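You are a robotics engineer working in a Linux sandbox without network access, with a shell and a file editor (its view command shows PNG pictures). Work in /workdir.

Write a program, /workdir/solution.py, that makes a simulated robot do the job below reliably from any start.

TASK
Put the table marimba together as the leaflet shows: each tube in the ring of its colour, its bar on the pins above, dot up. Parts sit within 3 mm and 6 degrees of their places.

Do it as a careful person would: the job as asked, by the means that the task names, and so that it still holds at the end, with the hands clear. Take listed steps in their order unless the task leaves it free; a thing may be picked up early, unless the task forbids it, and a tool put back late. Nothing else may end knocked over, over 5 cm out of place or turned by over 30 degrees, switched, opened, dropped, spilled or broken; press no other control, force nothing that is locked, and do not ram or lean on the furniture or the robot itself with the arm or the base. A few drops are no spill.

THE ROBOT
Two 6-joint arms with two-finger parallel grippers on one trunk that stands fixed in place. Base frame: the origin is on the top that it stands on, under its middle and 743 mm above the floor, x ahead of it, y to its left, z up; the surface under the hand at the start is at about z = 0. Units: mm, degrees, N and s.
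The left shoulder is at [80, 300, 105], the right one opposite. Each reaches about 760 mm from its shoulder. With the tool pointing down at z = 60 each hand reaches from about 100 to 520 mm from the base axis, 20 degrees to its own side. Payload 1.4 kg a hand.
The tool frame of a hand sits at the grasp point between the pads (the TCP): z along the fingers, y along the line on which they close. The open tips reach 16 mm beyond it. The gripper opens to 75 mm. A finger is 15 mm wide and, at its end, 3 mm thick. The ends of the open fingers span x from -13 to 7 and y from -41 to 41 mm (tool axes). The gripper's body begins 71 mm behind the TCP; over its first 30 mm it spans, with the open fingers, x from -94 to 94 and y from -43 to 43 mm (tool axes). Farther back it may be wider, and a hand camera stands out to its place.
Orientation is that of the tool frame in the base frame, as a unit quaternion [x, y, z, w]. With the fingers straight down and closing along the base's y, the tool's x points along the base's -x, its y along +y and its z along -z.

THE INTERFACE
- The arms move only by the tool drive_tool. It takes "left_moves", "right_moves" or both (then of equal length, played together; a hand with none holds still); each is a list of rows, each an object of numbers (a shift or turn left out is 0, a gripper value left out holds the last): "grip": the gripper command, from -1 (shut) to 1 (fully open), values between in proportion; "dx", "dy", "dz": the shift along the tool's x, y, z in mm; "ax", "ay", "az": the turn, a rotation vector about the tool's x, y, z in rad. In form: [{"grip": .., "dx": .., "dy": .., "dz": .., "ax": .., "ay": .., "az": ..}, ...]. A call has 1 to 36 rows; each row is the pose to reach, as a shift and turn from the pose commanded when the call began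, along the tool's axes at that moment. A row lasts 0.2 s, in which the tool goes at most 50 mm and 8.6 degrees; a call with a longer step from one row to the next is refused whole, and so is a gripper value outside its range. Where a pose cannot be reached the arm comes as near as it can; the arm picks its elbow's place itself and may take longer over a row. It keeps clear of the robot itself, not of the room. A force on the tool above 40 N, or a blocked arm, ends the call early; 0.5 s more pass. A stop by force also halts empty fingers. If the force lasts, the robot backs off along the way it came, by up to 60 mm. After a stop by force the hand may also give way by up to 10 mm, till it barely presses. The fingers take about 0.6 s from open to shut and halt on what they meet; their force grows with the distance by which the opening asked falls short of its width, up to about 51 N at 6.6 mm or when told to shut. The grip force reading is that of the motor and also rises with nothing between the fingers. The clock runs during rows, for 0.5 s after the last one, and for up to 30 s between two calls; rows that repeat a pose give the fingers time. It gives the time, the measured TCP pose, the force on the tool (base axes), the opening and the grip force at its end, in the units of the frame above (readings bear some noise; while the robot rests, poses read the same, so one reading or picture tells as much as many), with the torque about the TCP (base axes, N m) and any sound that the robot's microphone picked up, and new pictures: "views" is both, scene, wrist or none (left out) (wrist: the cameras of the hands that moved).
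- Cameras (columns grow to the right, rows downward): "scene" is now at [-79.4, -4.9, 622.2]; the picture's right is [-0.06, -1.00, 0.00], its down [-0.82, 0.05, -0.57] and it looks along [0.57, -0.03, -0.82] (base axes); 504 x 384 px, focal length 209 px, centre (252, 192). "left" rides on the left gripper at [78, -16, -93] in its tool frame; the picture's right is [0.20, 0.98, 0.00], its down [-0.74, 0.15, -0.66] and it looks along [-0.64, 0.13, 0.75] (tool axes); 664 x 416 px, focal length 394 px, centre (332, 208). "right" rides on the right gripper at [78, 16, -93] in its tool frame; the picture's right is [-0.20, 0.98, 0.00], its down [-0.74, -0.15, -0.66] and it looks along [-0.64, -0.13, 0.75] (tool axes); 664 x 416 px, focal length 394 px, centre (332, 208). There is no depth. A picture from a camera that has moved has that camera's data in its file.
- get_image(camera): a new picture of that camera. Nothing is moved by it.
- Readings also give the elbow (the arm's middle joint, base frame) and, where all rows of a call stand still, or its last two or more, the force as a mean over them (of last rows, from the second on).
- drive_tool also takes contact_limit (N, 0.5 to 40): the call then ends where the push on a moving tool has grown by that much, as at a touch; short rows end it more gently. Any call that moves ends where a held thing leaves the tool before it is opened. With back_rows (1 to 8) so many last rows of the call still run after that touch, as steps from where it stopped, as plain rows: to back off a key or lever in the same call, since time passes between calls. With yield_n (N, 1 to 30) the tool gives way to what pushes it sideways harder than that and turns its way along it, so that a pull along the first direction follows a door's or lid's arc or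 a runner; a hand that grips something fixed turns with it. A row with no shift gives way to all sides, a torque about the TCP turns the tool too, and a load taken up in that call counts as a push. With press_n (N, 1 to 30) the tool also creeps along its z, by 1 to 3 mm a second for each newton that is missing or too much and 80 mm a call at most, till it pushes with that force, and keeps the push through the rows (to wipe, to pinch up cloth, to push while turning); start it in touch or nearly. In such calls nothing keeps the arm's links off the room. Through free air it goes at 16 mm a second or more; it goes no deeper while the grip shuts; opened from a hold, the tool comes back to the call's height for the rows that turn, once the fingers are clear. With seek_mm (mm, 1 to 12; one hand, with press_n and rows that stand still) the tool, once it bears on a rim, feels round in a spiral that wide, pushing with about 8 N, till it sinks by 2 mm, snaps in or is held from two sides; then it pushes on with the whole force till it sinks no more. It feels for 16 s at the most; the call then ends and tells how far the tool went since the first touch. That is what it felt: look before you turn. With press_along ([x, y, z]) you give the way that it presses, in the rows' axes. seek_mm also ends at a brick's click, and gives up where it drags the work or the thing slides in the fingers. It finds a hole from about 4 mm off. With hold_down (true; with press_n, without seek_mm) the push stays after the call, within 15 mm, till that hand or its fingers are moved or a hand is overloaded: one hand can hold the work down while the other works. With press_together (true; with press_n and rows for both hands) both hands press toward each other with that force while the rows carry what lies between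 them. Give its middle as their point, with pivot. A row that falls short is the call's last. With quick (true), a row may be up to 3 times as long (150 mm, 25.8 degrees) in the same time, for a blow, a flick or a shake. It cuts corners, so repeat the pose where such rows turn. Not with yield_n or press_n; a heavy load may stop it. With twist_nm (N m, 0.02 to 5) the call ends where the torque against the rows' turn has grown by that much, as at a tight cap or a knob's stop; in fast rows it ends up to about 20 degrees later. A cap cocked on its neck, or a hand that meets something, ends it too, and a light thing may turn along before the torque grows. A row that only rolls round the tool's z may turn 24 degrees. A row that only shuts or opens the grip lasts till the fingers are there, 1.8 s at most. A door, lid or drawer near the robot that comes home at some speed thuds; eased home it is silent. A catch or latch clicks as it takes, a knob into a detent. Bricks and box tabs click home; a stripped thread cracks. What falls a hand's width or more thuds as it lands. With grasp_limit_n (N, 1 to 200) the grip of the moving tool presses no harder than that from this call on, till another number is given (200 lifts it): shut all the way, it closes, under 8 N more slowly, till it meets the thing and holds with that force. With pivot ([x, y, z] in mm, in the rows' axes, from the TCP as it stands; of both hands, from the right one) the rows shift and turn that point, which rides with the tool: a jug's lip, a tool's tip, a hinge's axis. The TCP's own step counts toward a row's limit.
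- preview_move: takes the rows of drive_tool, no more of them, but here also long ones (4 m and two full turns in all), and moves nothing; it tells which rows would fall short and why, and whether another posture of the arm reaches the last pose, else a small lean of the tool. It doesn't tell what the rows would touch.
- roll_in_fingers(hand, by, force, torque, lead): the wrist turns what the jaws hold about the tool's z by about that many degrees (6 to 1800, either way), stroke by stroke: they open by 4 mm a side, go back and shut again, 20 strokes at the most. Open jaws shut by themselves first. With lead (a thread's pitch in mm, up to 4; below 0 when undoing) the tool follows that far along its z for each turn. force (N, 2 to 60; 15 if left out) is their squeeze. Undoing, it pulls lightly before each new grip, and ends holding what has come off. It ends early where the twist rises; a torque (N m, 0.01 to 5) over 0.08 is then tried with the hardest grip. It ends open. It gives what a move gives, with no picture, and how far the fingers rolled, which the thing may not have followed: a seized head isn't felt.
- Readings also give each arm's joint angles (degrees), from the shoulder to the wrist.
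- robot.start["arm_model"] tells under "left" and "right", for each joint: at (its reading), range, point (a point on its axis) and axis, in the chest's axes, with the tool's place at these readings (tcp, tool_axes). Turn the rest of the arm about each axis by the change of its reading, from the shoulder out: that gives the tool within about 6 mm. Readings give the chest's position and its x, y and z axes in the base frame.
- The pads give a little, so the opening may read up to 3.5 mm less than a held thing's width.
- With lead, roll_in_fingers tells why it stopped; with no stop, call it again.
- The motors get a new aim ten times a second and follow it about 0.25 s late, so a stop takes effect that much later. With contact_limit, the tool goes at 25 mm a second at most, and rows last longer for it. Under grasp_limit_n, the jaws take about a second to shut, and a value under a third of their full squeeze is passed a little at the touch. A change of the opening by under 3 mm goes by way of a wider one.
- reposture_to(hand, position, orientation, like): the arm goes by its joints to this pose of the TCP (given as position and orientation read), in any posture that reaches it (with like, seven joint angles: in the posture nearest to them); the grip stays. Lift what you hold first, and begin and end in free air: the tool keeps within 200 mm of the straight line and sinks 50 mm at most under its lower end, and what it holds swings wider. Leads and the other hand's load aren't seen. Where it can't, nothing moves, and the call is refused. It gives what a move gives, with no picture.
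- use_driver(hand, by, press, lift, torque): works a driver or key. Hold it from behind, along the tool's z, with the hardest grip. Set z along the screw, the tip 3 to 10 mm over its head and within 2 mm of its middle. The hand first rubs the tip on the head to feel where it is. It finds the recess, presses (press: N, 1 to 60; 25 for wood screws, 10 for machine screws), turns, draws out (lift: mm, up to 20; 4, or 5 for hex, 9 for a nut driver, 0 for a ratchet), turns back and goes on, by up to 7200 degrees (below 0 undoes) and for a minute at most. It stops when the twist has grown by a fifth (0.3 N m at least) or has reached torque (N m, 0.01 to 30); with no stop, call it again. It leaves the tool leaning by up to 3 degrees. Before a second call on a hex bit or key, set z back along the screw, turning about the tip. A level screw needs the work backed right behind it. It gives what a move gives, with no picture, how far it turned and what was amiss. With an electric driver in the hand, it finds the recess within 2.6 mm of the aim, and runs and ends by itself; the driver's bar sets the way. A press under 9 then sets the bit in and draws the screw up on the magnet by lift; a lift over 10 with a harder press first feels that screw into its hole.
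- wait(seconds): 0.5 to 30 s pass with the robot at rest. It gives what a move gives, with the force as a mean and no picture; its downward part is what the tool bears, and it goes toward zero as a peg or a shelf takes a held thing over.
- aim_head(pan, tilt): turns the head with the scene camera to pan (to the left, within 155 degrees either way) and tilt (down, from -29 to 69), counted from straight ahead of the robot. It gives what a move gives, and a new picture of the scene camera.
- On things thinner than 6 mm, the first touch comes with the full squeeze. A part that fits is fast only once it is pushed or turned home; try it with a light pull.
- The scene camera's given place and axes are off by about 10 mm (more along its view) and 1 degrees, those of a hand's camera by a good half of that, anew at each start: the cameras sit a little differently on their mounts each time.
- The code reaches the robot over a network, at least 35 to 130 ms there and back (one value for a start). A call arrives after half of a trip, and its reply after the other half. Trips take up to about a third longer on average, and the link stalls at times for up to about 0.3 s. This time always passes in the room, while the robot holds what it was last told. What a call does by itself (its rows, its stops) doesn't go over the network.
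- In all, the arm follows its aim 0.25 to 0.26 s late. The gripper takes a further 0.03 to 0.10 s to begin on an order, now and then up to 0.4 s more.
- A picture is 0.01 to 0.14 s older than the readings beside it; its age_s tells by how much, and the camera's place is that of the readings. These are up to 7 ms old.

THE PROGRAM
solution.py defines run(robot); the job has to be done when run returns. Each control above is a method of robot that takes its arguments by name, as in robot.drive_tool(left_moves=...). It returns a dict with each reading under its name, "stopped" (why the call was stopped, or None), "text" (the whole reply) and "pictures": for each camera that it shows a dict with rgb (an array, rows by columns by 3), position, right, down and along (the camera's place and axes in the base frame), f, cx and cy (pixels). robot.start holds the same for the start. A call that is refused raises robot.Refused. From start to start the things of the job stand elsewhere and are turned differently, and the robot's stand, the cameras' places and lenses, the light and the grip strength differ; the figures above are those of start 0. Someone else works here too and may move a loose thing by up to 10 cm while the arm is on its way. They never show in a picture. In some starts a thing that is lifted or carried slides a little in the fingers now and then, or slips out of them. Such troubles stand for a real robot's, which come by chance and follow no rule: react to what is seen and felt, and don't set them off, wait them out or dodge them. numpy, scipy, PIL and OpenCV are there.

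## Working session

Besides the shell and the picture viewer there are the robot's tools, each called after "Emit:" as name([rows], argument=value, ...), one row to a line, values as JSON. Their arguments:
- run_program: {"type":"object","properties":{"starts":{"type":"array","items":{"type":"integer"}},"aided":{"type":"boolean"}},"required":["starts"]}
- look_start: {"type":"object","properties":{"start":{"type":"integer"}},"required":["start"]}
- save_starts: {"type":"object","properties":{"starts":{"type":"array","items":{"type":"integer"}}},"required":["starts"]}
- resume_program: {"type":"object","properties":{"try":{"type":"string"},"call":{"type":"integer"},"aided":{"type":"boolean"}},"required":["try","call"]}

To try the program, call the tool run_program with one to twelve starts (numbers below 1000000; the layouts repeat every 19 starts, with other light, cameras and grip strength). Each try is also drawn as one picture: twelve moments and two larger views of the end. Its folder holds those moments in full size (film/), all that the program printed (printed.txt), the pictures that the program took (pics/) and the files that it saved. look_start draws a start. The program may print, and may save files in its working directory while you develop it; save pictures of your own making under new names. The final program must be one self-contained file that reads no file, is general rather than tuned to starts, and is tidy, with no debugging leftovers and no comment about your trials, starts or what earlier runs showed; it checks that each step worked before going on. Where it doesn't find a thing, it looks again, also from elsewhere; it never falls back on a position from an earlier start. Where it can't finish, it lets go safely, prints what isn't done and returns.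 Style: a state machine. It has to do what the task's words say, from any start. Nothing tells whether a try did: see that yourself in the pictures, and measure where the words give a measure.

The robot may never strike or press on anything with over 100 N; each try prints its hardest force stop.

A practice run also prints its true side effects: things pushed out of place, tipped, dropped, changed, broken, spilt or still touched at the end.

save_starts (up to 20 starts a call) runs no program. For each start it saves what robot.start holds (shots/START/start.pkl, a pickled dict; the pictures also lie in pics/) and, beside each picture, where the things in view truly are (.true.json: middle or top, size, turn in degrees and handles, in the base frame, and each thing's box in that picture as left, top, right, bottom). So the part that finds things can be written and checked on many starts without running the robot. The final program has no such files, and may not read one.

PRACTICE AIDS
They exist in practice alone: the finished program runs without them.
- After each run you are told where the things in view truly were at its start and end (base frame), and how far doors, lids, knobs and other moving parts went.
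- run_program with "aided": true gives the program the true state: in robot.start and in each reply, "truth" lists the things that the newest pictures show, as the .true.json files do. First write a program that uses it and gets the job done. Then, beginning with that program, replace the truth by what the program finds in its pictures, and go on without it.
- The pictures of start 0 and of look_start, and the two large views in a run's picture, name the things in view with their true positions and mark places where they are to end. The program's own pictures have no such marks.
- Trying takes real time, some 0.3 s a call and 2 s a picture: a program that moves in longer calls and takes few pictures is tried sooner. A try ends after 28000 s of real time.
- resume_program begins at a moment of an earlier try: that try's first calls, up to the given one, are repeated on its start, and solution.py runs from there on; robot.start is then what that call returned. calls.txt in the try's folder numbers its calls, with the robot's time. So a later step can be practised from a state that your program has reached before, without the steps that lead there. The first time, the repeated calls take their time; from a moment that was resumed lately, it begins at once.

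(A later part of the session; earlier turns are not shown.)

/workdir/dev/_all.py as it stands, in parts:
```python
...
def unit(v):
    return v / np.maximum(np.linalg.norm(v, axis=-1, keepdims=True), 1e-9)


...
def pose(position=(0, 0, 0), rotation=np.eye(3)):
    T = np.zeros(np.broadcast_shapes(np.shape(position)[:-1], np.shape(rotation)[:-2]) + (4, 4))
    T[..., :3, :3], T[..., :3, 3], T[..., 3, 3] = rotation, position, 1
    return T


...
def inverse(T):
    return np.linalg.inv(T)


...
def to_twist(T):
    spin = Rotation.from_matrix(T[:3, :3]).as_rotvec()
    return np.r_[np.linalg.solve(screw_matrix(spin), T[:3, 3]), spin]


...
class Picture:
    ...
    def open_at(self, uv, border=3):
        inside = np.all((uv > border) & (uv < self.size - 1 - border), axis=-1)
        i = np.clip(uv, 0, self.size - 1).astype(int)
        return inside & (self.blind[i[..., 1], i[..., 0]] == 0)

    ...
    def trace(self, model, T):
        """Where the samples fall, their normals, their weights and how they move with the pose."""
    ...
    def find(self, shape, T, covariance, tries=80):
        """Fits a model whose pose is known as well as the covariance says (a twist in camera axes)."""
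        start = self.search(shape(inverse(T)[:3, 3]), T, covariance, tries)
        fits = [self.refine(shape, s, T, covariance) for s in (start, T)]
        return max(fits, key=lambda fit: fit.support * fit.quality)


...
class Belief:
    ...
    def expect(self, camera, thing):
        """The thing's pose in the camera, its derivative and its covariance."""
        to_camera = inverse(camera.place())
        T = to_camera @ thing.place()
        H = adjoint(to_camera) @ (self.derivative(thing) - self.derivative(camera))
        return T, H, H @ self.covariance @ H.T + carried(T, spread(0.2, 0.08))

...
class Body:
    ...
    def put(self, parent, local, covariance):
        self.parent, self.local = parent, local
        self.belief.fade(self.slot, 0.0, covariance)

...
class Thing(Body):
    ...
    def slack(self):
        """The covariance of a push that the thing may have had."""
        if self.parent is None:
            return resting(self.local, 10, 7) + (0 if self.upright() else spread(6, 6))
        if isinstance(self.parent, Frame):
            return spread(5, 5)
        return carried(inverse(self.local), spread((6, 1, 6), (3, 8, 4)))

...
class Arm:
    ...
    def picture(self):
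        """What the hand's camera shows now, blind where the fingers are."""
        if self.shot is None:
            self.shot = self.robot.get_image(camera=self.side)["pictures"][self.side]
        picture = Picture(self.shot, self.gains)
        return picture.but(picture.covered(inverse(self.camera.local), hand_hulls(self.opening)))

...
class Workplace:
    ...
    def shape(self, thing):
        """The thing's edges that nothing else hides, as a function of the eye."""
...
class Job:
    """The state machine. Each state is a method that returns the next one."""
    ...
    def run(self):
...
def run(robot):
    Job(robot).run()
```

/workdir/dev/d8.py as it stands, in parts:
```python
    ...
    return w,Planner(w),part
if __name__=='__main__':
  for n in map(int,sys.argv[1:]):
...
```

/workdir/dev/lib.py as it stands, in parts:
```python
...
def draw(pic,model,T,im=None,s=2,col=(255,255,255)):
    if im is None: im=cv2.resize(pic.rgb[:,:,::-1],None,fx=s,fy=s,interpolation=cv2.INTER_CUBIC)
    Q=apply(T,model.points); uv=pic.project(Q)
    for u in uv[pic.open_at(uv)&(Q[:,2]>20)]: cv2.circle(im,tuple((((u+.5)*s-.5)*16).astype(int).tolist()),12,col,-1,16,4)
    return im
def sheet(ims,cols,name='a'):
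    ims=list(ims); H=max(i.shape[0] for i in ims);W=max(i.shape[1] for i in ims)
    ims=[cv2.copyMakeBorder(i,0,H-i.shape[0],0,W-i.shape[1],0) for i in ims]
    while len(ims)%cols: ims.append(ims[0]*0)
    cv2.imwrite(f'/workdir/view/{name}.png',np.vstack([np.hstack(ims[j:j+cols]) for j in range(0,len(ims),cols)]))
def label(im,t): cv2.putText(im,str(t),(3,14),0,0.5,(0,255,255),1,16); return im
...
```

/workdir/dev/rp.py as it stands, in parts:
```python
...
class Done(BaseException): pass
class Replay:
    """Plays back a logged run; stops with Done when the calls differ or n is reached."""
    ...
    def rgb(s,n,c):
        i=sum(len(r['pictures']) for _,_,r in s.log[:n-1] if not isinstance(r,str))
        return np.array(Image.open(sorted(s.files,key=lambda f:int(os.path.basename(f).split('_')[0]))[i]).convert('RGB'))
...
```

```bash
cd /workdir/runs; grep -v "track" 040_start64/trace.txt | cut -c1-150 | head -120
```

```text
[0 0s] wake
[2 10s] survey
     [3 11s] FOUND frame q 0.78 s 140 err [  2.3 -20.8  -0. ] yaw -1.2
[3 11s] calibrate
     [4 16s] FOUND red bar q 0.91 s 49 err [  1.2 -13.9  -0.5] yaw -0.8
     [10 51s] FOUND red tube q 1.00 s 58 err [ 9.8 -8.2 -0. ]
[12 62s] survey
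[14 71s] choose
[14 71s] search
     [17 82s] FOUND yellow tube q 1.00 s 73 err [11.5 -5.5 -0.5]
     [17 82s] FOUND green tube q 0.99 s 51 err [11.3 -3.8  0. ]
     [17 82s] FOUND orange bar q 1.00 s 111 err [10.7 -4.8 -0.5] yaw -0.4
     [19 93s] FOUND blue tube q 1.00 s 86 err [ 8.2 -9.1  0.1]
     [19 93s] FOUND yellow bar q 1.00 s 104 err [  7.4 -10.9  -0.6] yaw -0.6
     [21 105s] FOUND green bar q 0.96 s 98 err [ 7.3 -5.2 -0.5] yaw -0.7
     [37 201s] FOUND orange tube q 1.00 s 78 err [ 7.1 -9.4  0.1]
     [39 214s] FOUND blue bar q 1.00 s 55 err [11.3 -5.9 -0.5] yaw -0.1
      cpu 24
[39 214s] choose
[39 214s] fetch red tube left cost 12.8 pitch 35 seat
[50 238s] seat
[74 281s] verify
!! [74 281s] The red tube is in place.
[74 281s] choose
[74 281s] fetch orange tube right cost 5.3 pitch 20 seat
[84 303s] seat
[101 334s] verify
!! [101 334s] The orange tube is in place.
[101 334s] choose
[101 334s] fetch yellow tube left cost 5.1 pitch 20 seat
[110 353s] seat
[120 374s] verify
!! [120 374s] The yellow tube is in place.
[120 374s] choose
[120 374s] fetch green tube left cost 4.2 pitch 15 seat
[128 392s] seat
[142 418s] verify
!! [142 418s] The green tube is in place.
[142 418s] choose
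[142 418s] fetch blue tube right cost 7.3 pitch 25 seat
[151 445s] seat
[165 474s] verify
!! [165 474s] The blue tube is in place.
[165 474s] choose
[165 474s] fetch red bar right cost 7.6 pitch 15 seat
[174 496s] seat
!! [175 505s] SLID red bar 5.6 mm 5.0 deg True
[186 522s] verify
!! [186 522s] The red bar is in place.
[186 522s] choose
[186 522s] fetch orange bar left cost 17.0 pitch 40 seat
[195 545s] seat
      cpu 31
[333 749s] verify
!! [333 749s] The orange bar is in place.
[333 749s] choose
[333 749s] fetch yellow bar right cost 4.4 pitch 20 seat
[343 770s] seat
!! [344 776s] SLID yellow bar 5.4 mm 2.0 deg True
[365 808s] verify
!! [365 808s] The yellow bar is in place.
[365 808s] choose
[365 808s] survey
[367 817s] choose
[367 817s] fetch green bar right cost 10.6 pitch 5 spot [ 320. -400.]
[375 845s] set_down
[383 868s] choose
[383 868s] fetch green bar right cost 5.4 pitch 25 seat
[391 886s] seat
[406 918s] verify
!! [406 918s] The green bar is in place.
[406 918s] choose
[406 918s] fetch blue bar left cost 4.6 pitch 15 seat
[415 940s] seat
[425 963s] verify
!! [425 963s] The blue bar is in place.
[425 963s] choose
[425 963s] inspect
!! [427 976s] The marimba is put together.
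```

```bash
cd /workdir/runs; grep -n "!!" 040_start63/trace.txt | head -20; awk '/\[8[0-9] /||/\[9[0-9] /' 040_start63/trace.txt | cut -c1-150; echo; grep -n "!!" 040_start69/trace.txt | grep -v "in place"
```

```text
60:!! [50 189s] The red tube is in place.
75:!! [76 242s] The orange tube is in place.
126:!! [87 273s] SLID yellow tube 0.0 mm 0.0 deg False
128:!! [87 273s] seat: the yellow tube has shifted in the fingers
174:!! [89 302s] SLID yellow tube 0.0 mm 0.0 deg False
218:!! [90 328s] SLID yellow tube 0.0 mm 0.0 deg False
221:!! [95 358s] set_down: the yellow tube is not where it was
273:!! [159 557s] The yellow tube is in place.
288:!! [177 595s] The green tube is in place.
303:!! [197 641s] The blue tube is in place.
312:!! [205 663s] fetch: the right arm was stopped: stopped in row 6 (right hand): the held thing left the tool; the commanded pose is now the measured one
335:!! [232 727s] The red bar is in place.
350:!! [255 791s] The orange bar is in place.
358:!! [265 818s] seat: the right arm was stopped: stopped in row 7 (right hand): the held thing left the tool; the commanded pose is now the measured one
380:!! [295 888s] The yellow bar is in place.
395:!! [313 930s] The green bar is in place.
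403:!! [323 958s] seat: the left arm was stopped: stopped in row 11 (left hand): the held thing left the tool; the commanded pose is now the measured one
425:!! [351 1022s] The blue bar is in place.
434:!! [353 1036s] The marimba is put together.
     [81 258s] track yellow tube True q 1.00 s 145 err [-3.8  0.2 -0.2]
[86 266s] seat
     [87 273s] track yellow tube False  err [  5.5  -8.9 -39.5]
     [87 273s] track yellow tube False  err [  5.5  -8.9 -39.5]
     [87 273s] track yellow tube False  err [  2.5  -5.4 -27.3]
     [87 273s] track yellow tube False  err [ -0.5  -1.9 -15.1]
     [87 273s] track yellow tube False  err [-3.3  1.4 -3.9]
     [87 273s] track yellow tube False  err [  8.5 -12.4 -51.6]
     [87 273s] track yellow tube False  err [  3.2  -5.9 -39.9]
     [87 273s] track yellow tube False  err [  1.8  -4.5 -27. ]
     [87 273s] track yellow tube False  err [  0.4  -3.1 -14.2]
     [87 273s] track yellow tube False  err [  4.6  -7.4 -52.7]
     [87 273s] track yellow tube False  err [  7.6 -11.7 -38.3]
     [87 273s] track yellow tube False  err [  3.1  -6.2 -27.3]
     [87 273s] track yellow tube False  err [ -1.3  -0.8 -16.4]
     [87 273s] track yellow tube False  err [ 12.  -17.2 -49.2]
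     [87 273s] track yellow tube False  err [  1.   -3.  -39.6]
     [87 273s] track yellow tube False  err [  1.2  -3.7 -26.6]
     [87 273s] track yellow tube False  err [  1.4  -4.5 -13.6]
     [87 273s] track yellow tube False  err [  0.8  -2.2 -52.5]
     [87 273s] track yellow tube False  err [  9.5 -14.3 -36.3]
     [87 273s] track yellow tube False  err [  3.8  -7.1 -27.1]
     [87 273s] track yellow tube False  err [ -1.9   0.1 -17.9]
     [87 273s] track yellow tube False  err [-7.2  6.7 -9.4]
     [87 273s] track yellow tube False  err [ 15.2 -21.4 -45.6]
     [87 273s] track yellow tube False  err [ -1.9   0.7 -37.9]
     [87 273s] track yellow tube False  err [  0.5  -2.8 -25.6]
     [87 273s] track yellow tube False  err [  2.9  -6.4 -13.4]
     [87 273s] track yellow tube False  err [ 5.1 -9.7 -2. ]
     [87 273s] track yellow tube False  err [ -4.3   4.3 -50.2]
     [87 273s] track yellow tube False  err [ 11.6 -17.1 -32.9]
     [87 273s] track yellow tube False  err [  4.6  -8.2 -26.5]
     [87 273s] track yellow tube False  err [ -2.4   0.8 -20.2]
     [87 273s] track yellow tube False  err [ -8.8   9.  -14.3]
     [87 273s] track yellow tube False  err [ 18.5 -26.1 -39.2]
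     [87 273s] track yellow tube False  err [ -4.9   4.6 -34.2]
     [87 273s] track yellow tube False  err [ -0.1  -2.1 -24.1]
     [87 273s] track yellow tube False  err [  4.7  -8.8 -14. ]
     [87 273s] track yellow tube False  err [  9.1 -14.9  -4.7]
     [87 273s] track yellow tube False  err [ -9.7  11.3 -44.2]
     [87 273s] track yellow tube False  err [ 13.2 -19.4 -27.4]
     [87 273s] track yellow tube False  err [  5.4  -9.3 -25.3]
     [87 273s] track yellow tube False  err [ -2.4   0.9 -23.2]
     [87 273s] track yellow tube False  err [ -9.6  10.3 -21.3]
     [87 273s] track yellow tube False  err [ 21.  -29.6 -29.4]
!! [87 273s] SLID yellow tube 0.0 mm 0.0 deg False
!! [87 273s] seat: the yellow tube has shifted in the fingers
[87 273s] recover
[88 302s] set_down
     [89 302s] track yellow tube False  err [  5.3  -8.6 -40.6]
     [89 302s] track yellow tube False  err [  5.3  -8.6 -40.6]
     [89 302s] track yellow tube False  err [  2.3  -5.1 -28.4]
     [89 302s] track yellow tube False  err [ -0.7  -1.6 -16.3]
     [89 302s] track yellow tube False  err [-3.4  1.7 -5. ]
     [89 302s] track yellow tube False  err [  8.3 -12.1 -52.7]
     [89 302s] track yellow tube False  err [  3.1  -5.7 -41. ]
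     [89 302s] track yellow tube False  err [  1.7  -4.2 -28.2]
     [89 302s] track yellow tube False  err [  0.3  -2.8 -15.3]
     [89 302s] track yellow tube False  err [  4.5  -7.1 -53.9]
     [89 302s] track yellow tube False  err [  7.4 -11.4 -39.4]
     [89 302s] track yellow tube False  err [  3.   -6.  -28.4]
     [89 302s] track yellow tube False  err [ -1.5  -0.5 -17.5]
     [89 302s] track yellow tube False  err [ 11.8 -16.9 -50.3]
     [89 302s] track yellow tube False  err [  0.8  -2.7 -40.7]
     [89 302s] track yellow tube False  err [  1.1  -3.5 -27.7]
     [89 302s] track yellow tube False  err [  1.3  -4.2 -14.7]
     [89 302s] track yellow tube False  err [  0.6  -2.  -53.6]
     [89 302s] track yellow tube False  err [  9.3 -14.  -37.5]
     [89 302s] track yellow tube False  err [  3.6  -6.8 -28.2]
     [89 302s] track yellow tube False  err [ -2.1   0.3 -19. ]
     [89 302s] track yellow tube False  err [ -7.3   7.  -10.5]
     [89 302s] track yellow tube False  err [ 15.  -21.2 -46.7]
     [89 302s] track yellow tube False  err [ -2.   1. -39.]
     [89 302s] track yellow tube False  err [  0.4  -2.6 -26.8]
     [89 302s] track yellow tube False  err [  2.7  -6.1 -14.5]
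     [89 302s] track yellow tube False  err [ 4.9 -9.4 -3.2]
     [89 302s] track yellow tube False  err [ -4.4   4.6 -51.3]
     [89 302s] track yellow tube False  err [ 11.4 -16.9 -34. ]
     [89 302s] track yellow tube False  err [  4.4  -7.9 -27.6]
     [89 302s] track yellow tube False  err [ -2.5   1.1 -21.3]
     [89 302s] track yellow tube False  err [ -9.    9.3 -15.4]
     [89 302s] track yellow tube False  err [ 18.3 -25.8 -40.3]
     [89 302s] track yellow tube False  err [ -5.1   4.9 -35.3]
     [89 302s] track yellow tube False  err [ -0.3  -1.8 -25.2]
     [89 302s] track yellow tube False  err [  4.5  -8.5 -15.2]
     [89 302s] track yellow tube False  err [  9.  -14.6  -5.9]
     [89 302s] track yellow tube False  err [ -9.9  11.5 -45.4]
     [89 302s] track yellow tube False  err [ 13.  -19.2 -28.5]
     [89 302s] track yellow tube False  err [  5.2  -9.  -26.4]
     [89 302s] track yellow tube False  err [ -2.6   1.2 -24.3]
     [89 302s] track yellow tube False  err [ -9.8  10.6 -22.4]
     [89 302s] track yellow tube False  err [ 20.8 -29.4 -30.6]
!! [89 302s] SLID yellow tube 0.0 mm 0.0 deg False
     [90 328s] track yellow tube False  err [  0.2  -8.2 -39.9]
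     [90 328s] track yellow tube False  err [  0.2  -8.2 -39.9]
     [90 328s] track yellow tube False  err [ -0.7  -5.  -27.3]
     [90 328s] track yellow tube False  err [ -1.6  -1.7 -14.8]
     [90 328s] track yellow tube False  err [-2.5  1.3 -3.2]
     [90 328s] track yellow tube False  err [  1.  -11.5 -52.4]
     [90 328s] track yellow tube False  err [ -0.8  -4.6 -40. ]
     [90 328s] track yellow tube False  err [ -1.  -4. -27.]
     [90 328s] track yellow tube False  err [ -1.2  -3.3 -14. ]
     [90 328s] track yellow tube False  err [ -0.6  -5.3 -52.9]
     [90 328s] track yellow tube False  err [  1.1 -11.7 -39. ]
     [90 328s] track yellow tube False  err [ -0.5  -6.  -27.5]
     [90 328s] track yellow tube False  err [ -2.   -0.3 -15.9]
     [90 328s] track yellow tube False  err [  2.6 -17.4 -50.6]
     [90 328s] track yellow tube False  err [ -1.7  -1.1 -39.2]
     [90 328s] track yellow tube False  err [ -1.2  -3.1 -26.4]
     [90 328s] track yellow tube False  err [ -0.8  -5.  -13.6]
     [90 328s] track yellow tube False  err [ -2.2   0.9 -52.1]
     [90 328s] track yellow tube False  err [  1.9 -15.  -37.5]
     [90 328s] track yellow tube False  err [ -0.2  -7.1 -27.4]
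     [90 328s] track yellow tube False  err [ -2.3   0.8 -17.3]
     [90 328s] track yellow tube False  err [-4.2  8.1 -7.9]
     [90 328s] track yellow tube False  err [  4.  -22.9 -47.6]
     [90 328s] track yellow tube False  err [ -2.9   3.3 -37.1]
     [90 328s] track yellow tube False  err [ -1.5  -2.1 -25.4]
     [90 328s] track yellow tube False  err [ -0.1  -7.4 -13.6]
     [90 328s] track yellow tube False  err [  1.1 -12.3  -2.7]
     [90 328s] track yellow tube False  err [ -4.2   8.6 -48.9]
     [90 328s] track yellow tube False  err [  2.9 -18.7 -34.4]
     [90 328s] track yellow tube False  err [  0.2  -8.4 -26.9]
     [90 328s] track yellow tube False  err [ -2.6   1.9 -19.4]
     [90 328s] track yellow tube False  err [ -5.1  11.4 -12.6]
     [90 328s] track yellow tube False  err [  5.6 -29.  -41.8]
     [90 328s] track yellow tube False  err [ -4.    7.6 -32.9]
     [90 328s] track yellow tube False  err [ -1.7  -1.3 -23.7]
     [90 328s] track yellow tube False  err [  0.6 -10.2 -14.5]
     [90 328s] track yellow tube False  err [  2.7 -18.4  -6.1]
     [90 328s] track yellow tube False  err [ -6.4  16.5 -42.1]
     [90 328s] track yellow tube False  err [  3.8 -22.  -29.2]
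     [90 328s] track yellow tube False  err [  0.5  -9.8 -25.8]
     [90 328s] track yellow tube False  err [ -2.7   2.3 -22.4]
     [90 328s] track yellow tube False  err [ -5.6  13.5 -19.3]
     [90 328s] track yellow tube False  err [  7.  -34.1 -32.5]
!! [90 328s] SLID yellow tube 0.0 mm 0.0 deg False
     [95 358s] track yellow tube False  err [  8.  -38.   22.5]
!! [95 358s] set_down: the yellow tube is not where it was
[95 358s] recover
[95 358s] survey
     [97 366s] track frame True q 0.78 s 111 err [-1.7 -1.5 -0.3] yaw 0.4
[97 366s] choose
[97 366s] search

102:!! [105 326s] fetch: the fingers do not get around the green tube
246:!! [306 799s] The marimba is put together.
```

```bash
cd /workdir/dev; cat v1.py; cat calls.py; python calls.py 040_start63 82 96; sed -n 1,266p ../src/47_things.py
```

```text
from lib import *
# v1.py run a b [step] : sheet of pictures numbered a..b
run=glob.glob(f'/workdir/runs/{sys.argv[1]}')[0]; a,b=map(int,sys.argv[2:4]); step=int(sys.argv[4]) if len(sys.argv)>4 else 1
fs=[f for f in sorted(glob.glob(run+'/pics/*.png'),key=lambda f:int(os.path.basename(f).split('_')[0])) if a<=int(os.path.basename(f).split('_')[0])<=b][::step][:12]
sheet([label(cv2.resize(cv2.imread(f),None,fx=.75,fy=.75,interpolation=cv2.INTER_AREA),os.path.basename(f)) for f in fs],4)
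from rp import *
R=Replay(sys.argv[1]); a,b=int(sys.argv[2]),int(sys.argv[3])
for i in range(a,b+1):
    n,kw,r=R.log[i-1]
    if isinstance(r,str) or "time" not in r: print(i,n,r if isinstance(r,str) else ""); continue
    s='left' if 'left_moves' in kw or kw.get('camera')=='left' else 'right'
    print(i,n,s,len(kw.get(s+'_moves',[])),f"t{r['time']:.1f}",np.array(r[s+'_position']),'F',np.array(r[s+'_contact_force']),'w',r[s+'_gripper_width'],'g',r[s+'_gripper_force'],r['stopped'] or '',[l for l in r['text'].split('\n') if 'sound' in l.lower() or 'thud' in l.lower()] or '')
82 drive_tool left 5 t259.5 [159.  430.   67.2] F [-0.2 -0.1  0.7] w 49.5 g 0.1  
83 drive_tool left 4 t260.9 [159.6 428.9  65.6] F [0.  0.6 1.1] w 49.5 g 0.1  
84 drive_tool left 4 t262.4 [160.1 428.7  65.9] F [ 0.7  0.5 -0.3] w 49.5 g 0.0  
85 drive_tool left 5 t264.2 [160.7 428.4  66. ] F [ 0.2  1.  -0.1] w 33.9 g 52.3  
86 drive_tool left 5 t265.9 [160.5 427.4  95.5] F [ 0.2  0.  -1.7] w 33.9 g 52.6  
87 drive_tool left 30 t273.0 [322.3  52.5 251.7] F [-0.9  1.3 -0.1] w 28.7 g 51.6  
88 drive_tool left 5 t302.4 [322.1  51.8 251.6] F [-0.3  0.4 -0.7] w 28.7 g 51.6  
89 get_image 
90 drive_tool left 15 t328.3 [ 118.3 -110.8  105.2] F [ 0.7 -0.2  0.1] w 28.7 g 52.0  
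91 drive_tool left 4 t351.6 [ 116.3 -111.1   80. ] F [ 0.1 -0.4  0.6] w 28.7 g 52.3  
92 drive_tool left 4 t353.1 [ 116.  -111.3   70.3] F [-0.4  1.2  0.1] w 28.7 g 51.4  
93 drive_tool left 5 t354.9 [ 116.  -111.4   70.3] F [-0.5  0.8  0.5] w 42.1 g 0.1  
94 drive_tool left 4 t356.4 [ 115.8 -107.7   80. ] F [ 0.2 -0.7 -0.5] w 42.1 g 0.0  
95 drive_tool left 5 t358.1 [114.7 -95.  118.9] F [-0.4  1.1 -0.5] w 42.1 g 0.1  
96 drive_tool left 26 t364.8 [245.2 388.  278. ] F [-0.6 -0.8 -0.5] w 42.1 g 0.0  


# ---------------------------------------------------------------- the things of the job

PICK_OPENING, RELEASE_OPENING, BOARD_OPENING = 50.0, 46.0, 32.0


def resting(T, shift, degrees):
    """The covariance, in its own axes, of a thing that rests on the table in the pose T."""
    return carried(pose(rotation=T[:3, :3].T), spread((shift, shift, 0.3), (0.05, 0.05, degrees)))


def pinch(point, pitch, spot):
    """The tool, tipped about its closing line, with the spot between its pads at the point."""
    return pose(point) @ turned(Y, 180 - pitch) @ pose(-np.array(spot))


def around(axis, points, spins, depths):
    """Tool poses in the axes of a long thing: at points on its axis, from the sides, with the fingertips past it."""
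    upright = turned(Y, 90.0 * axis[2])
    tools = np.array([upright @ pinch(0 * Z, pitch, (0, 0, 16 - depth)) @ turned(Z, way)
                      for pitch in np.arange(-48, 49, 12.0) for depth in depths for way in (0.0, 180.0)])
    return (pose(points)[:, None, None] @ turned(axis, spins)[:, None] @ tools).reshape(-1, 4, 4)


def about(point, T):
    return pose(point) @ T @ pose(-point)


def tip_height(tool):
    """The height of the fingertips' lowest corner."""
    return apply(tool, [(7, 0, 16), (-5, 0, 16), (-17, 0, 2)])[..., 2].min(axis=-1)


class Thing(Body):
    """A rigid thing with its solids and its edges. found tells whether its pose is known."""

    found, last_seen = False, None

    def lose(self):
        if self.found:
            self.found, self.last_seen = False, self.place()

    def stays_at(self, T):
        now = self.place()
        return self.found and np.linalg.norm(now[:3, 3] - T[:3, 3]) < 20 and angle_between(now[:3, 2], T[:3, 2]) < 8

    def obstacles(self):
        return moved(self.place(), self.solids) if self.found else []

    def slack(self):
        """The covariance of a push that the thing may have had."""
        if self.parent is None:
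            return resting(self.local, 10, 7) + (0 if self.upright() else spread(6, 6))
        if isinstance(self.parent, Frame):
            return spread(5, 5)
        return carried(inverse(self.local), spread((6, 1, 6), (3, 8, 4)))

    def upright(self):
        return True

    def shows_its_colour(self, picture, T):
        """Whether the picture has the right colours for the thing at that pose; None if it does not tell."""
        return True


class Frame(Thing):
    name, solids = "frame", FRAME_SOLIDS + PINS

    def __init__(self, belief):
        super().__init__(belief)
        self.seated = []

    def obstacles(self):
        """While the frame is lost, all the room where it may be counts."""
        if self.found or self.last_seen is None:
            return super().obstacles()
        return moved(self.last_seen, [box((-END_OUT - 100, -END_HALF - 100, 0), (END_OUT + 100, END_HALF + 100, PIN_Z))])

    def edges(self, eye):
        """Its own edges and, counting less, those of the parts in it."""
        models = [frame_edges(eye)]
        for part in self.seated:
            model = placed(part.local, part.edges(apply(inverse(part.local), eye)))
            models.append(model._replace(length=0.3 * model.length))
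        return joined(models)


class Part(Thing):
    """A tube or a bar.

    rests are its poses on the table, the proper one first. grasps are tool poses in its axes, spins
    the turns that leave it as it is, and slants the ways in which the closing fingers may stand
    askew, each with a cost. seat is its pose in the frame; it enters the seat at the height entry
    over that, and the points keys lead the way.
    """

    width = 2 * BAR_HALF

    def __init__(self, belief, index):
        super().__init__(belief)
        self.index, self.name = index, f"{COLOURS[index]} {type(self).__name__.lower()}"

    def upright(self):
        """Whether the part rests on the table the right way up."""
        return self.place()[2, 2] > 0.995 and abs(self.place()[2, 3] - self.rests[0, 2, 3]) < 3

    def rests_like(self, T, eye):
        """The poses of rest on the table that look much like T from the eye."""
        middle = self.balls[:, :3].mean(axis=0)
        for rest in self.rests:
            change = angle_between(rest[:3, 2], Z) - angle_between(T[:3, 2], Z)
            if abs(change) < 20:
                ray = apply(T, middle) - eye
                point = eye + ray * (apply(rest, middle)[2] - eye[2]) / ray[2]
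                yield pose(point, turn(unit(np.cross(Z, T[:3, 2])), change) @ T[:3, :3]) @ pose(-middle)

    def looseness(self, grasps):
        """A cost for holding the part far from its middle, or with the very fingertips."""
        reach = apply(inverse(grasps), self.balls[:, :3].mean(axis=0))
        return (reach[:, 0] / 25) ** 2 + np.maximum(reach[:, 2], 0) / 8

    def in_seat(self):
        """Whether the part, riding on the frame, is well within what the task allows."""
        off = inverse(self.seat) @ self.local
        return np.linalg.norm(off[:3, 3]) < 2.8 and angle_between(off[:3, 2], Z) < 4.5

    def upside_down(self):
        return False

    def painted(self, picture, T, points):
        paint = paint_at(picture, T, points)
        return None if paint is None else paint == self.index


class Tube(Part):
    spins, slants = turned(Z, np.arange(0, 360, 10.0)), [(np.eye(4), 0)]
    deep = [pinch(-COLLAR_HEIGHT / 2 * Z, pitch, (-6, 0, -6)) for pitch in np.arange(-50, 66, 5.0)]
    shallow = [pinch(-COLLAR_HEIGHT / 2 * Z, pitch, (-3, 0, 2)) for pitch in np.arange(-112.5, 113, 7.5)]
    grasps, grasp_costs = np.array(deep + shallow), np.r_[np.zeros(len(deep)), np.full(len(shallow), 3.0)]

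    def __init__(self, belief, index):
        super().__init__(belief, index)
        length = TUBE_LENGTHS[index]
        slope = np.degrees((COLLAR_RADIUS - TUBE_RADIUS) / (length - 15))
        self.rests = np.array([pose(length * Z), pose((length / 2, 0, COLLAR_RADIUS + 0.6)) @ turned(Y, 90 - slope)])
        self.seat = pose((seat_x(index), 0, SHELF_Z + COLLAR_RISE))
        self.entry, self.keys = length - COLLAR_RISE, np.array([-length * Z])
        self.solids = [cylinder(0, 0, -COLLAR_HEIGHT, 0, COLLAR_RADIUS), cylinder(0, 0, -length, 0, TUBE_RADIUS)]
        self.balls = np.array([[0, 0, -z, TUBE_RADIUS] for z in np.linspace(8, length - TUBE_RADIUS, 5)])

    def edges(self, eye):
        return tube_edges(eye, self.index)

    def shows_its_colour(self, picture, T):
        return self.painted(picture, T, collar_swatch(inverse(T)[:3, 3]))

    def opening(self, approach):
        return PICK_OPENING

    def release(self, grasps):
        """How high over its seat the part is let go, so that the fingertips stay off the frame."""
        return np.maximum(0, 2.5 - COLLAR_RISE - tip_height(grasps))

    def last_resorts(self):
        """More grasps, for a part that lies badly, in groups with the width that they take."""
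        spins, body = np.arange(0, 360, 10.0), np.linspace(10 - TUBE_LENGTHS[self.index], -26, 5)[:, None] * Z
        return [(around(Z, body, spins, (3, 6, 11)), 2 * TUBE_RADIUS),
                (around(Z, [-COLLAR_HEIGHT / 2 * Z], spins, (3, 6, 11)), self.width)]

    def layings(self, spots):
        """The poses in which the part may be let go to end up at each spot, and their costs."""
        return spots[:, None] @ self.spins, 0

    def fallen(self, picture, table, camera):
        """Guesses at the part's pose if it has fallen. The picture table is blind to all known things."""
        yield from spot_fallen_tubes(table, camera, self.index, 21)
        yield from spot_fallen_tubes(picture, camera, self.index, SHELF_Z + 21)


class Bar(Part):
    spins = turned(Z, np.array([0.0, 180.0]))
    slants = [(pose(abs(lean) / 3 * Z, turn(Z, yaw) @ turn(X, lean)), abs(yaw) / 4 + abs(lean) / 3) for yaw, lean in
              [(0, 0), (0, 6), (0, -6), (12, 0), (-12, 0), (0, 11), (0, -11), (12, 6), (12, -6), (-12, 6), (-12, -6),
               (24, 0), (-24, 0), (24, 6), (24, -6), (-24, 6), (-24, -6)]]
    ways = np.array(list(itertools.product(np.arange(-25, 41, 5.0), np.arange(-60, 61, 12.0))))
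    grasps = np.array([pinch((along, 0, 2.5 - BAR_THICK - tip_height(pinch(0 * Z, pitch, 0 * Z))), pitch, 0 * Z)
                       for pitch, along in ways])
    grasp_costs = ((ways[:, 1] + 4) / 20) ** 2
    rests = np.array([pose(BAR_THICK * Z), turned(X, 180.0)])

    def __init__(self, belief, index):
        super().__init__(belief, index)
        half = BAR_LENGTHS[index] / 2
        self.seat = flat_pose(seat_x(index), 0, RAIL_Z + BAR_THICK, 90)
        self.entry = PIN_Z - RAIL_Z
        self.keys = np.array([(side * NODE * 2 * half, 0, -BAR_THICK) for side in (1, -1)])
        self.solids = [box((-half, -BAR_HALF, -BAR_THICK), (half, BAR_HALF, 0))]
        self.balls = np.array([[x, y, -7.5, 7.5] for x in np.linspace(7 - half, half - 7, 7) for y in (-11, 11)])

    def edges(self, eye):
        return bar_edges(eye, self.index)

    def shows_its_colour(self, picture, T):
        """The upper side has its dot, and the underside is plain."""
        rise = unit(inverse(T)[:3, 3])[2]
        if rise > 0.2:
            return self.painted(picture, T, DOT_SWATCH)
        uv = picture.project(apply(T, DOT_SWATCH + [[(x, 0, -BAR_THICK)] for x in (-24, 0, 24)]))
        if rise > -0.25 or not picture.open_at(uv).all():
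            return None
        return bool(np.linalg.norm((0.5, -1, 0.5) @ picture.colours(uv).mean(axis=1)) < 6)

    def upside_down(self):
        return self.place()[2, 2] < -0.6

    def looseness(self, grasps):
        """A bar that has to be turned over is best held by one end, with the fingers pointing to the other."""
        if not self.upside_down():
            return super().looseness(grasps)
        along = grasps[:, 0, 3]
        return 30 - np.abs(along) / 4 + 20 * np.sign(along) * grasps[:, 0, 2] + 30 * np.abs(grasps[:, 2, 1])

    def topplings(self, grasp):
        """Ways to lay down a bar that is held by an end from its underside: tool poses about its place of rest.

        The other end is pressed on the table, and the bar turns between the pads as the hand comes down.
        Each way has a cost for how steeply the bar stands at first.
        """
        end, pad = np.sign(grasp[0, 3]), apply(grasp, 9 * Z)
        foot = np.array([end * (5 - BAR_LENGTHS[self.index] / 2), 0, -BAR_THICK])
        slopes, pitches = np.array(list(itertools.product((72, 82, 92), (25, 0, -20)))).T
        share = np.linspace(0, 1, 8)[:, None]
        bar = about(foot, turned(Y, -end * (slopes + (5 - slopes) * share)))
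        hand = about(pad, turned(Y, -end * share * (angle_between(grasp[:3, 2], -Z) - pitches)))
        return bar @ hand @ grasp, slopes / 4

    def opening(self, approach):
        return PICK_OPENING + 22 * abs(approach[0, 1])

    def release(self, grasps):
        return np.zeros(np.shape(grasps)[:-2])

    def last_resorts(self):
        points = [(x, 0, -BAR_THICK / 2) for x in np.arange(-60, 61, 15.0)]
        for roll in (0, 15, -15, 30, -30, 45, -45, 90):
            sides, corner = np.abs(turn(X, float(roll))[1, 1:]), np.abs(turn(X, float(roll))[2, 1:]) @ (BAR_HALF, -BAR_THICK / 2)
            depths = np.array([4, 8]) + max(corner, 0) * (roll < 90)
            yield around(X, points, (roll, roll + 180.0), depths), sides @ (self.width, BAR_THICK)

    def layings(self, spots):
        leans = np.repeat(np.arange(-54, 55, 18.0), 2)
        places = spots[:, None] @ turned(X, leans) @ np.tile(self.spins, (7, 1, 1))
        places[..., 2, 3] -= apply(places, corners(self.solids[0]))[..., 2].min(axis=-1)
        return places, np.abs(leans) / 4

    def fallen(self, picture, table, camera):
        for index, T in itertools.chain(*(spot_bars(picture, camera, level + 25) for level in (0, SHELF_Z))):
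            if index == self.index:
                yield from (T @ turned(X, roll) @ turned(Y, slope) for roll in (-40, 0, 40) for slope in (-18, 0, 18))
        for T in spot_undersides(picture, camera, BAR_LENGTHS[self.index]):
            yield from (T @ turned(X, roll) @ pose(BAR_THICK * Z) for roll in (150.0, 180.0, 210.0))
        for T in spot_strips(table, camera, 12, BAR_LENGTHS[self.index], self.width):
            yield from (T @ turned(X, 180.0) @ turned(Y, slope) for slope in (-12, 0, 12))
        for T in spot_strips(table, camera, BAR_HALF, BAR_LENGTHS[self.index], 24):
            yield from (T @ pose(BAR_HALF * Z) @ turned(X, roll) @ pose(BAR_THICK / 2 * Z) for roll in (90.0, -90.0))
```

```bash
cd /workdir/dev; cat > t1.py <<'EOF'
from rp import *
R=Replay('040_start63')
ims=[]
for n in (81,87,89,90,95):
    r=R.log[n-1][2]; c=list(r['pictures'])
    if c: ims.append(label(R.rgb(n,c[0])[:,:,::-1].copy(),n)); print(n,[ (t['name'],t['centre']) for t in r.get('truth',[]) if 'yellow-c' in t['name']], r.get('left_position'))
sheet(ims,2)
EOF
python t1.py; sed -n 110,231p ../src/20_fit.py; sed -n 1,146p ../src/30_models.py | grep -n "def tube_edges" -A32
```

```text
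81 [('yellow-collared tube', [164.0, 428.0, 40.0])] None
87 [('yellow-collared tube', [318.0, 58.0, 263.0])] [322.3, 52.5, 251.7]
89 [('yellow-collared tube', [318.0, 57.0, 264.0])] None
90 [('yellow-collared tube', [121.0, -102.0, 111.0])] [118.3, -110.8, 105.2]
95 [('yellow-collared tube', [112.0, -72.0, 17.0])] [114.7, -95.0, 118.9]
        """Colour gradients of bounded size, in a picture that is smaller by the scale."""
        if scale not in self._slopes:
            small = cv2.resize(self.lab, None, fx=1 / scale, fy=1 / scale, interpolation=cv2.INTER_AREA)
            g = np.dstack([cv2.Sobel(small, cv2.CV_32F, 1, 0) / 4, cv2.Sobel(small, cv2.CV_32F, 0, 1) / 4])
            g /= np.sqrt((g * g).sum(axis=2, keepdims=True) + 12.0 ** 2)
            g[cv2.resize(self.blind, small.shape[1::-1], interpolation=cv2.INTER_NEAREST) > 0] = 0
            self._slopes[scale] = cv2.GaussianBlur(g, (0, 0), 0.7)
        return self._slopes[scale]

    def trace(self, model, T):
        """Where the samples fall, their normals, their weights and how they move with the pose."""
        Q = apply(T, model.points)
        uv = self.project(Q)
        tangent = (self.project(Q + 0.1 * model.along @ T[:3, :3].T) - uv) * 10
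        outward = self.project(Q + 0.1 * model.outward @ T[:3, :3].T) - uv
        normal = unit(tangent[:, ::-1] * [-1, 1])
        normal *= np.where((normal * outward).sum(axis=1) < 0, -1, 1)[:, None]
        weight = np.minimum(np.linalg.norm(tangent, axis=1) * model.length / 6, 1.5) * (Q[:, 2] > 25)
        depth = np.maximum(Q[:, 2:], 1.0)
        du = self.f / depth * (X - Q[:, :1] / depth * Z)
        dv = self.f / depth * (Y - Q[:, 1:2] / depth * Z)
        J = np.stack([np.hstack([du, np.cross(Q, du)]), np.hstack([dv, np.cross(Q, dv)])], axis=1)
        return uv, normal, weight, J

    def search(self, model, T, covariance, tries=80):
        """The pose within the uncertainty whose edges agree best with the picture's."""
        uv, _, weight, J = self.trace(model, T)
        keep = np.flatnonzero((weight > 0) & np.all(np.abs(uv - self.centre) < self.size / 2 + 30, axis=1))
        if len(keep) < 8:
            return T
        keep = keep[::1 + len(keep) // 350]
        model, J, share = chosen(model, keep), J[keep], weight[keep] / weight[keep].sum()
        root = np.linalg.cholesky(covariance + 1e-12 * np.eye(6))
        A = J @ root
        mean = np.einsum("n,nij->ij", share, A)
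        reach = float(np.clip(2.7 * np.linalg.norm(mean, 2), 3, 110))
        rest = ((A - mean) * np.sqrt(share)[:, None, None]).reshape(-1, 6)
        _, sizes, ways = np.linalg.svd(rest, full_matrices=False)
        scale = 3 if reach > 40 and self.f > 300 else 2 if reach > 12 and self.f > 300 else 1
        pitch = 2.2 * scale
        while np.prod(2 * np.round(2.2 * sizes / pitch) + 1) > 2 * tries:
            pitch *= 1.15
        steps = [np.arange(-round(2.2 * s / pitch), round(2.2 * s / pitch) + 1) * pitch / max(s, 1e-6) for s in sizes]
        grid = np.array([g for g in itertools.product(*steps) if np.linalg.norm(g) < 2.9]) @ ways
        r = int(reach / scale) + 1
        slopes = np.pad(self.slopes(scale), ((2 * r, 2 * r), (2 * r, 2 * r), (0, 0)))
        shifts = np.dstack(np.meshgrid(np.arange(-r, r + 1), np.arange(-r, r + 1))) * float(scale)
        undo = np.linalg.pinv(mean)
        best = (-np.inf, None)
        for g in grid:
            g = g - undo @ (mean @ g)
            trial = from_twist(root @ g) @ T
            uv, normal, _, _ = self.trace(model, trial)
            kernel = -(normal[:, :, None] * model.step[:, None, :]).reshape(-1, 6) * share[:, None]
            corner = np.round((uv + 0.5) / scale - 0.5).astype(int) + r
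            ok = np.all((corner >= 0) & (corner < np.array(slopes.shape[1::-1]) - 2 * r), axis=1)
            score = np.zeros((2 * r + 1, 2 * r + 1), np.float32)
            for (u, v), k in zip(corner[ok], kernel[ok].astype(np.float32)):
                score += slopes[v:v + 2 * r + 1, u:u + 2 * r + 1] @ k
            score = score * np.exp(-0.015 * (((shifts @ undo.T + g) ** 2).sum(axis=2)))
            i = np.unravel_index(score.argmax(), score.shape)
            if score[i] > best[0]:
                best = (score[i], uv + shifts[i], trial)
        _, goal, trial = best
        prior = np.linalg.inv(root @ root.T)
        for _ in range(3):
            uv, _, _, J = self.trace(model, trial)
            H = np.einsum("n,nij,nik->jk", share, J, J) + prior
            b = np.einsum("n,nij,ni->j", share, J, goal - uv) - prior @ to_twist(trial @ inverse(T))
            trial = from_twist(np.linalg.solve(H, b)) @ trial
        return trial

    def nearest_edges(self, model, uv, normal, reach):
        """For each sample, the offset along its normal of the best colour step, and how good that is."""
        offsets = np.arange(-reach - 1.25, reach + 1.26, 0.5)
        spots = uv[:, None] + offsets[None, :, None] * normal[:, None]
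        side = normal[:, None, ::-1] * [-1, 1]
        profile = (self.colours(spots) * 2 + self.colours(spots + side) + self.colours(spots - side)) / 4
        step = profile[:, :-3] - profile[:, 3:]
        offsets = offsets[:-3] + 0.75
        size = np.linalg.norm(step, axis=2)
        signed = np.any(model.step != 0, axis=1)[:, None]
        response = np.where(signed, np.einsum("nkc,nc->nk", step, model.step), 0.8 * size)
        before, here, after = response[:, :-2], response[:, 1:-1], response[:, 2:]
        merit = np.clip(here / np.sqrt(size[:, 1:-1] ** 2 + 5.0 ** 2), 0, None) ** 1.5
        merit *= (here >= before) & (here > after)
        j = (merit * np.exp(-0.5 * (offsets[1:-1] / reach) ** 2)).argmax(axis=1)
        at = np.arange(len(j)), j
        fine = 0.25 * (before[at] - after[at]) / np.minimum(before[at] - 2 * here[at] + after[at], -1e-6)
        return offsets[1:-1][j] + np.clip(fine, -0.25, 0.25), merit[at]

    def refine(self, shape, T, prior_pose, covariance, reaches=(7, 5, 3, 2, 2)):
        """Pulls the model onto the picture's edges; shape(eye) gives the edges seen from a place."""
        prior = np.linalg.inv(covariance + 1e-12 * np.eye(6))
        fit = Fit(T, np.zeros((6, 6)), 0.0, 0.0)
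        for reach in reaches:
            model = shape(inverse(T)[:3, 3])
            uv, normal, weight, _ = self.trace(model, T)
            keep = self.open_at(uv) & (weight > 0)
            if keep.sum() < 6:
                return Fit(T, np.zeros((6, 6)), 0.0, 0.0)
            model, uv, normal, weight = chosen(model, keep), uv[keep], normal[keep], weight[keep]
            offset, merit = self.nearest_edges(model, uv, normal, reach)
            goal = uv + offset[:, None] * normal
            trust = np.clip(merit / 0.4, 0, 1) * (merit > 0.08)
            for width in (reach / 2, reach / 3, reach / 3):
                uv, _, _, J = self.trace(model, T)
                miss = ((goal - uv) * normal).sum(axis=1)
                J = np.einsum("ni,nij->nj", normal, J)
                w = weight * trust / (1 + (miss / width) ** 2) ** 2 / max(1.0, reach / 2)
                H = J.T @ (w[:, None] * J)
                b = J.T @ (w * miss) - prior @ to_twist(T @ inverse(prior_pose))
                T = from_twist(np.linalg.solve(H + prior, b)) @ T
            support = float((weight * trust * (np.abs(miss) < 1.0)).sum())
            fit = Fit(T, H, support / weight.sum(), support)
        return fit

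    def find(self, shape, T, covariance, tries=80):
        """Fits a model whose pose is known as well as the covariance says (a twist in camera axes)."""
        start = self.search(shape(inverse(T)[:3, 3]), T, covariance, tries)
        fits = [self.refine(shape, s, T, covariance) for s in (start, T)]
        return max(fits, key=lambda fit: fit.support * fit.quality)
63:def tube_edges(eye, i):
64-    length = TUBE_LENGTHS[i]
65-    parts = [circle(0 * Z, TUBE_RADIUS, CREAM - PAINT[i]), circle(0 * Z, BORE_RADIUS, BORE - CREAM)]
66-    parts = parts if unit(eye)[2] > 0.15 else []
67-    body = flanks(eye, 0, 0, 6 - length, -COLLAR_HEIGHT - 2, TUBE_RADIUS, ANY, 4)
68-    ray = eye - body.points
69-    past = body.points + ray * ((-COLLAR_HEIGHT - body.points[:, 2:]) / ray[:, 2:])
70-    parts.append(chosen(body, np.hypot(past[:, 0], past[:, 1]) > COLLAR_RADIUS + 1))
71-    parts.append(flanks(eye, 0, 0, 2.5 - COLLAR_HEIGHT, -2.5, COLLAR_RADIUS, ANY, 2))
72-    rims = [(-0.4, COLLAR_RADIUS - 0.5, -np.sign(eye[2])), (0.4 - COLLAR_HEIGHT, COLLAR_RADIUS - 0.5, 1)]
73-    if unit(eye)[2] < 0.4:
74-        rims.append((-length, FOOT_RADIUS, np.sign(eye[2] + length)))
75-    for z, radius, facing in rims:
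76-        rim = circle(z * Z, radius, ANY)
77-        parts.append(chosen(rim, facing * (rim.outward * unit(eye - rim.points)).sum(axis=1) > 0.15))
78-    return joined(parts)
79-
80-
81-def collar_swatch(eye):
82-    """Points on the paint of a tube's collar."""
83-    top, side = circle(0 * Z, COLLAR_RADIUS - 1.3, ANY), circle(-COLLAR_HEIGHT / 2 * Z, COLLAR_RADIUS, ANY, 72)
84-    return np.vstack([top.points, side.points[side.outward @ unit(eye) > 0.2]])
85-
86-
87-DOT_SWATCH = circle(0 * Z, DOT_RADIUS / 2, ANY).points
88-
89-
90-def bar_edges(eye, i):
91-    """The outline, and the dot and the holes where they face the eye."""
92-    half, middle = np.array([BAR_LENGTHS[i], 2 * BAR_HALF, BAR_THICK]) / 2, -BAR_THICK / 2 * Z
93-    faces = np.r_[np.eye(3), -np.eye(3)]
94-    shown, parts = faces @ (eye - middle) > np.abs(faces) @ half, []
95-    for front, back in itertools.product(faces[shown], faces[~shown]):
```

View /workdir/view/a.png

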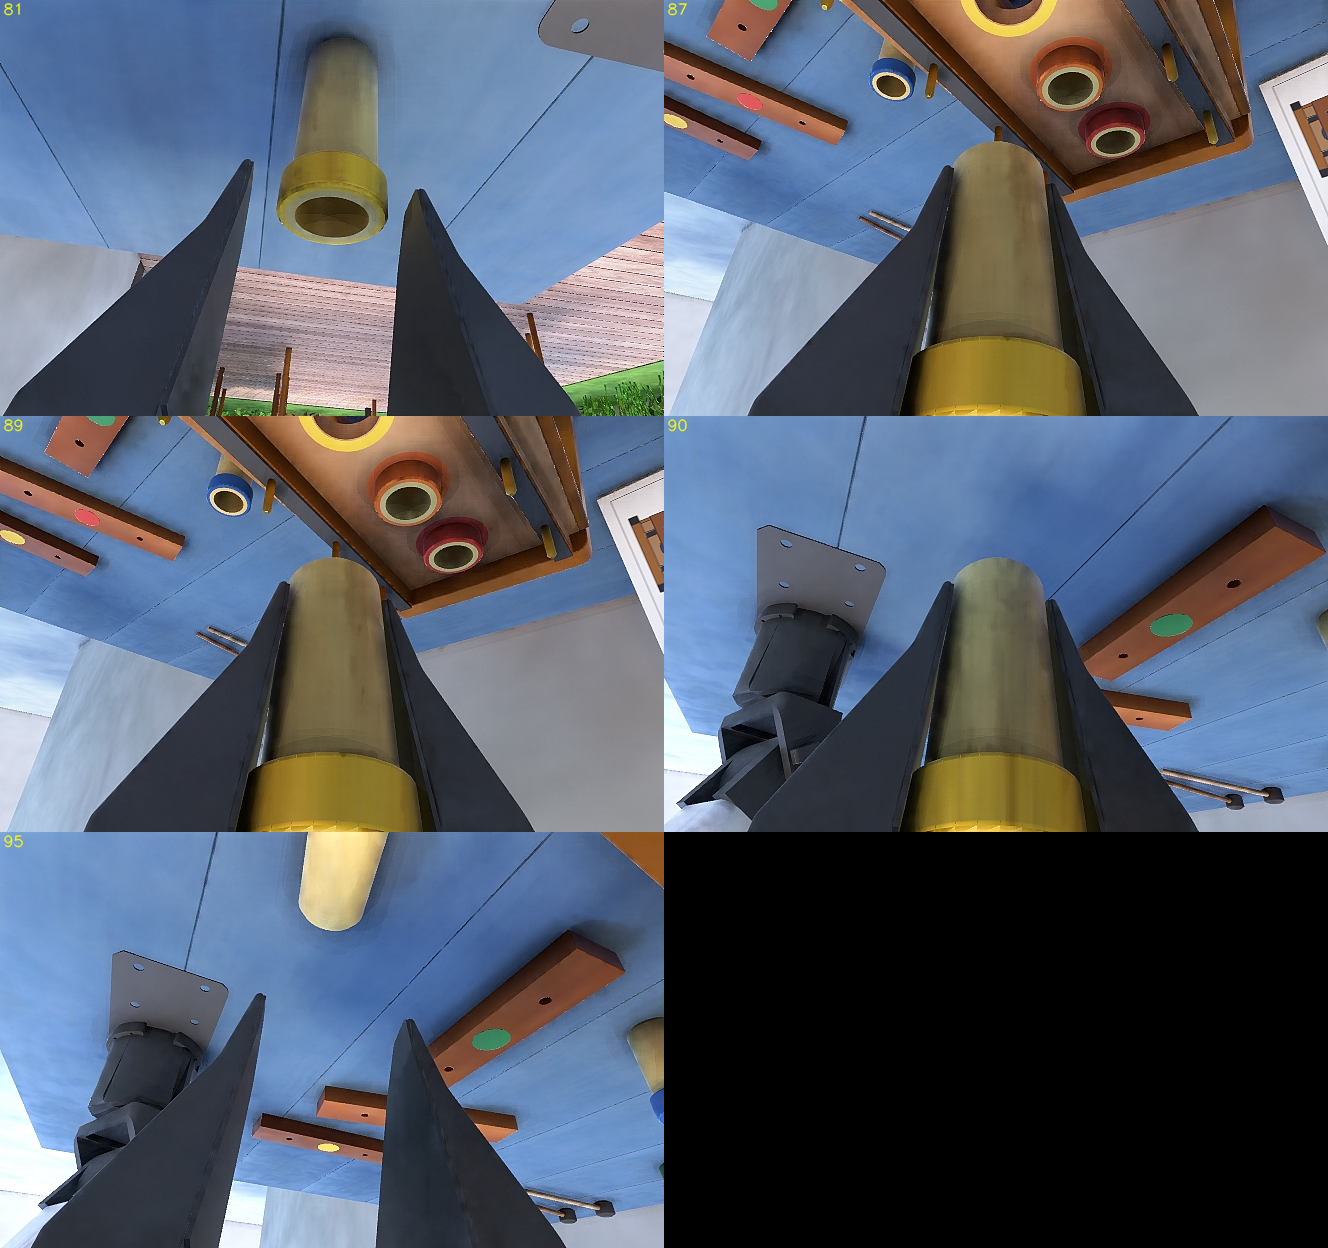

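```bash
cd /workdir/dev; cat > t2.py <<'EOF'
from rp import *
class Stop(BaseException): pass
def grab(run,n):
    R=Replay(run,n); job=Job(R); w=job.work; tl=w.track_load; got={}
    def t(view,part):
        if R.n>=n: got.update(view=view,part=part); raise Done('x')
        return tl(view,part)
    w.track_load=t
    try: job.run()
    except Done as e: print(e,R.n)
    return job,R,got['view'],got['part']
if __name__=='__main__':
    job,R,view,part=grab('040_start63',87); w=job.work; held=part.local; ims=[]
    for s in (34,38,42,46):
        part.put(part.parent,held@pose(s*Z),part.slack())
        T,_,cov=w.belief.expect(view.camera,part); sh=w.shape(part); fit=view.picture.find(sh,T,cov)
        uv,_,wt,_=view.picture.trace(sh(inverse(T)[:3,3]),T)
        print(s,fit.quality,fit.support,(wt*view.picture.open_at(uv)).sum(),to_twist(inverse(T)@fit.pose),unit(inverse(T)[:3,3]))
        im=draw(view.picture,sh(inverse(fit.pose)[:3,3]),fit.pose,None,1); im[view.picture.blind>0]//=2; ims.append(im)
    sheet(ims,2)
EOF
python t2.py; grep -h "SLID" ../runs/0[2-4]*/trace.txt | awk '{print $5,$6,$7,$9,$11}' | sort -k3 -n | awk '$3>7||$4>8||$5=="False"' | column -c 200
```

```text
differs at 23: drive_tool vs get_image 23Traceback (most recent call last):
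  File "/workdir/dev/t2.py", line 13, in <module>
    job,R,view,part=grab('040_start63',87); w=job.work; held=part.local; ims=[]
                    ~~~~^^^^^^^^^^^^^^^^^^
  File "/workdir/dev/t2.py", line 11, in grab
    return job,R,got['view'],got['part']
                 ~~~^^^^^^^^
KeyError: 'view'
bash: column: command not found
```

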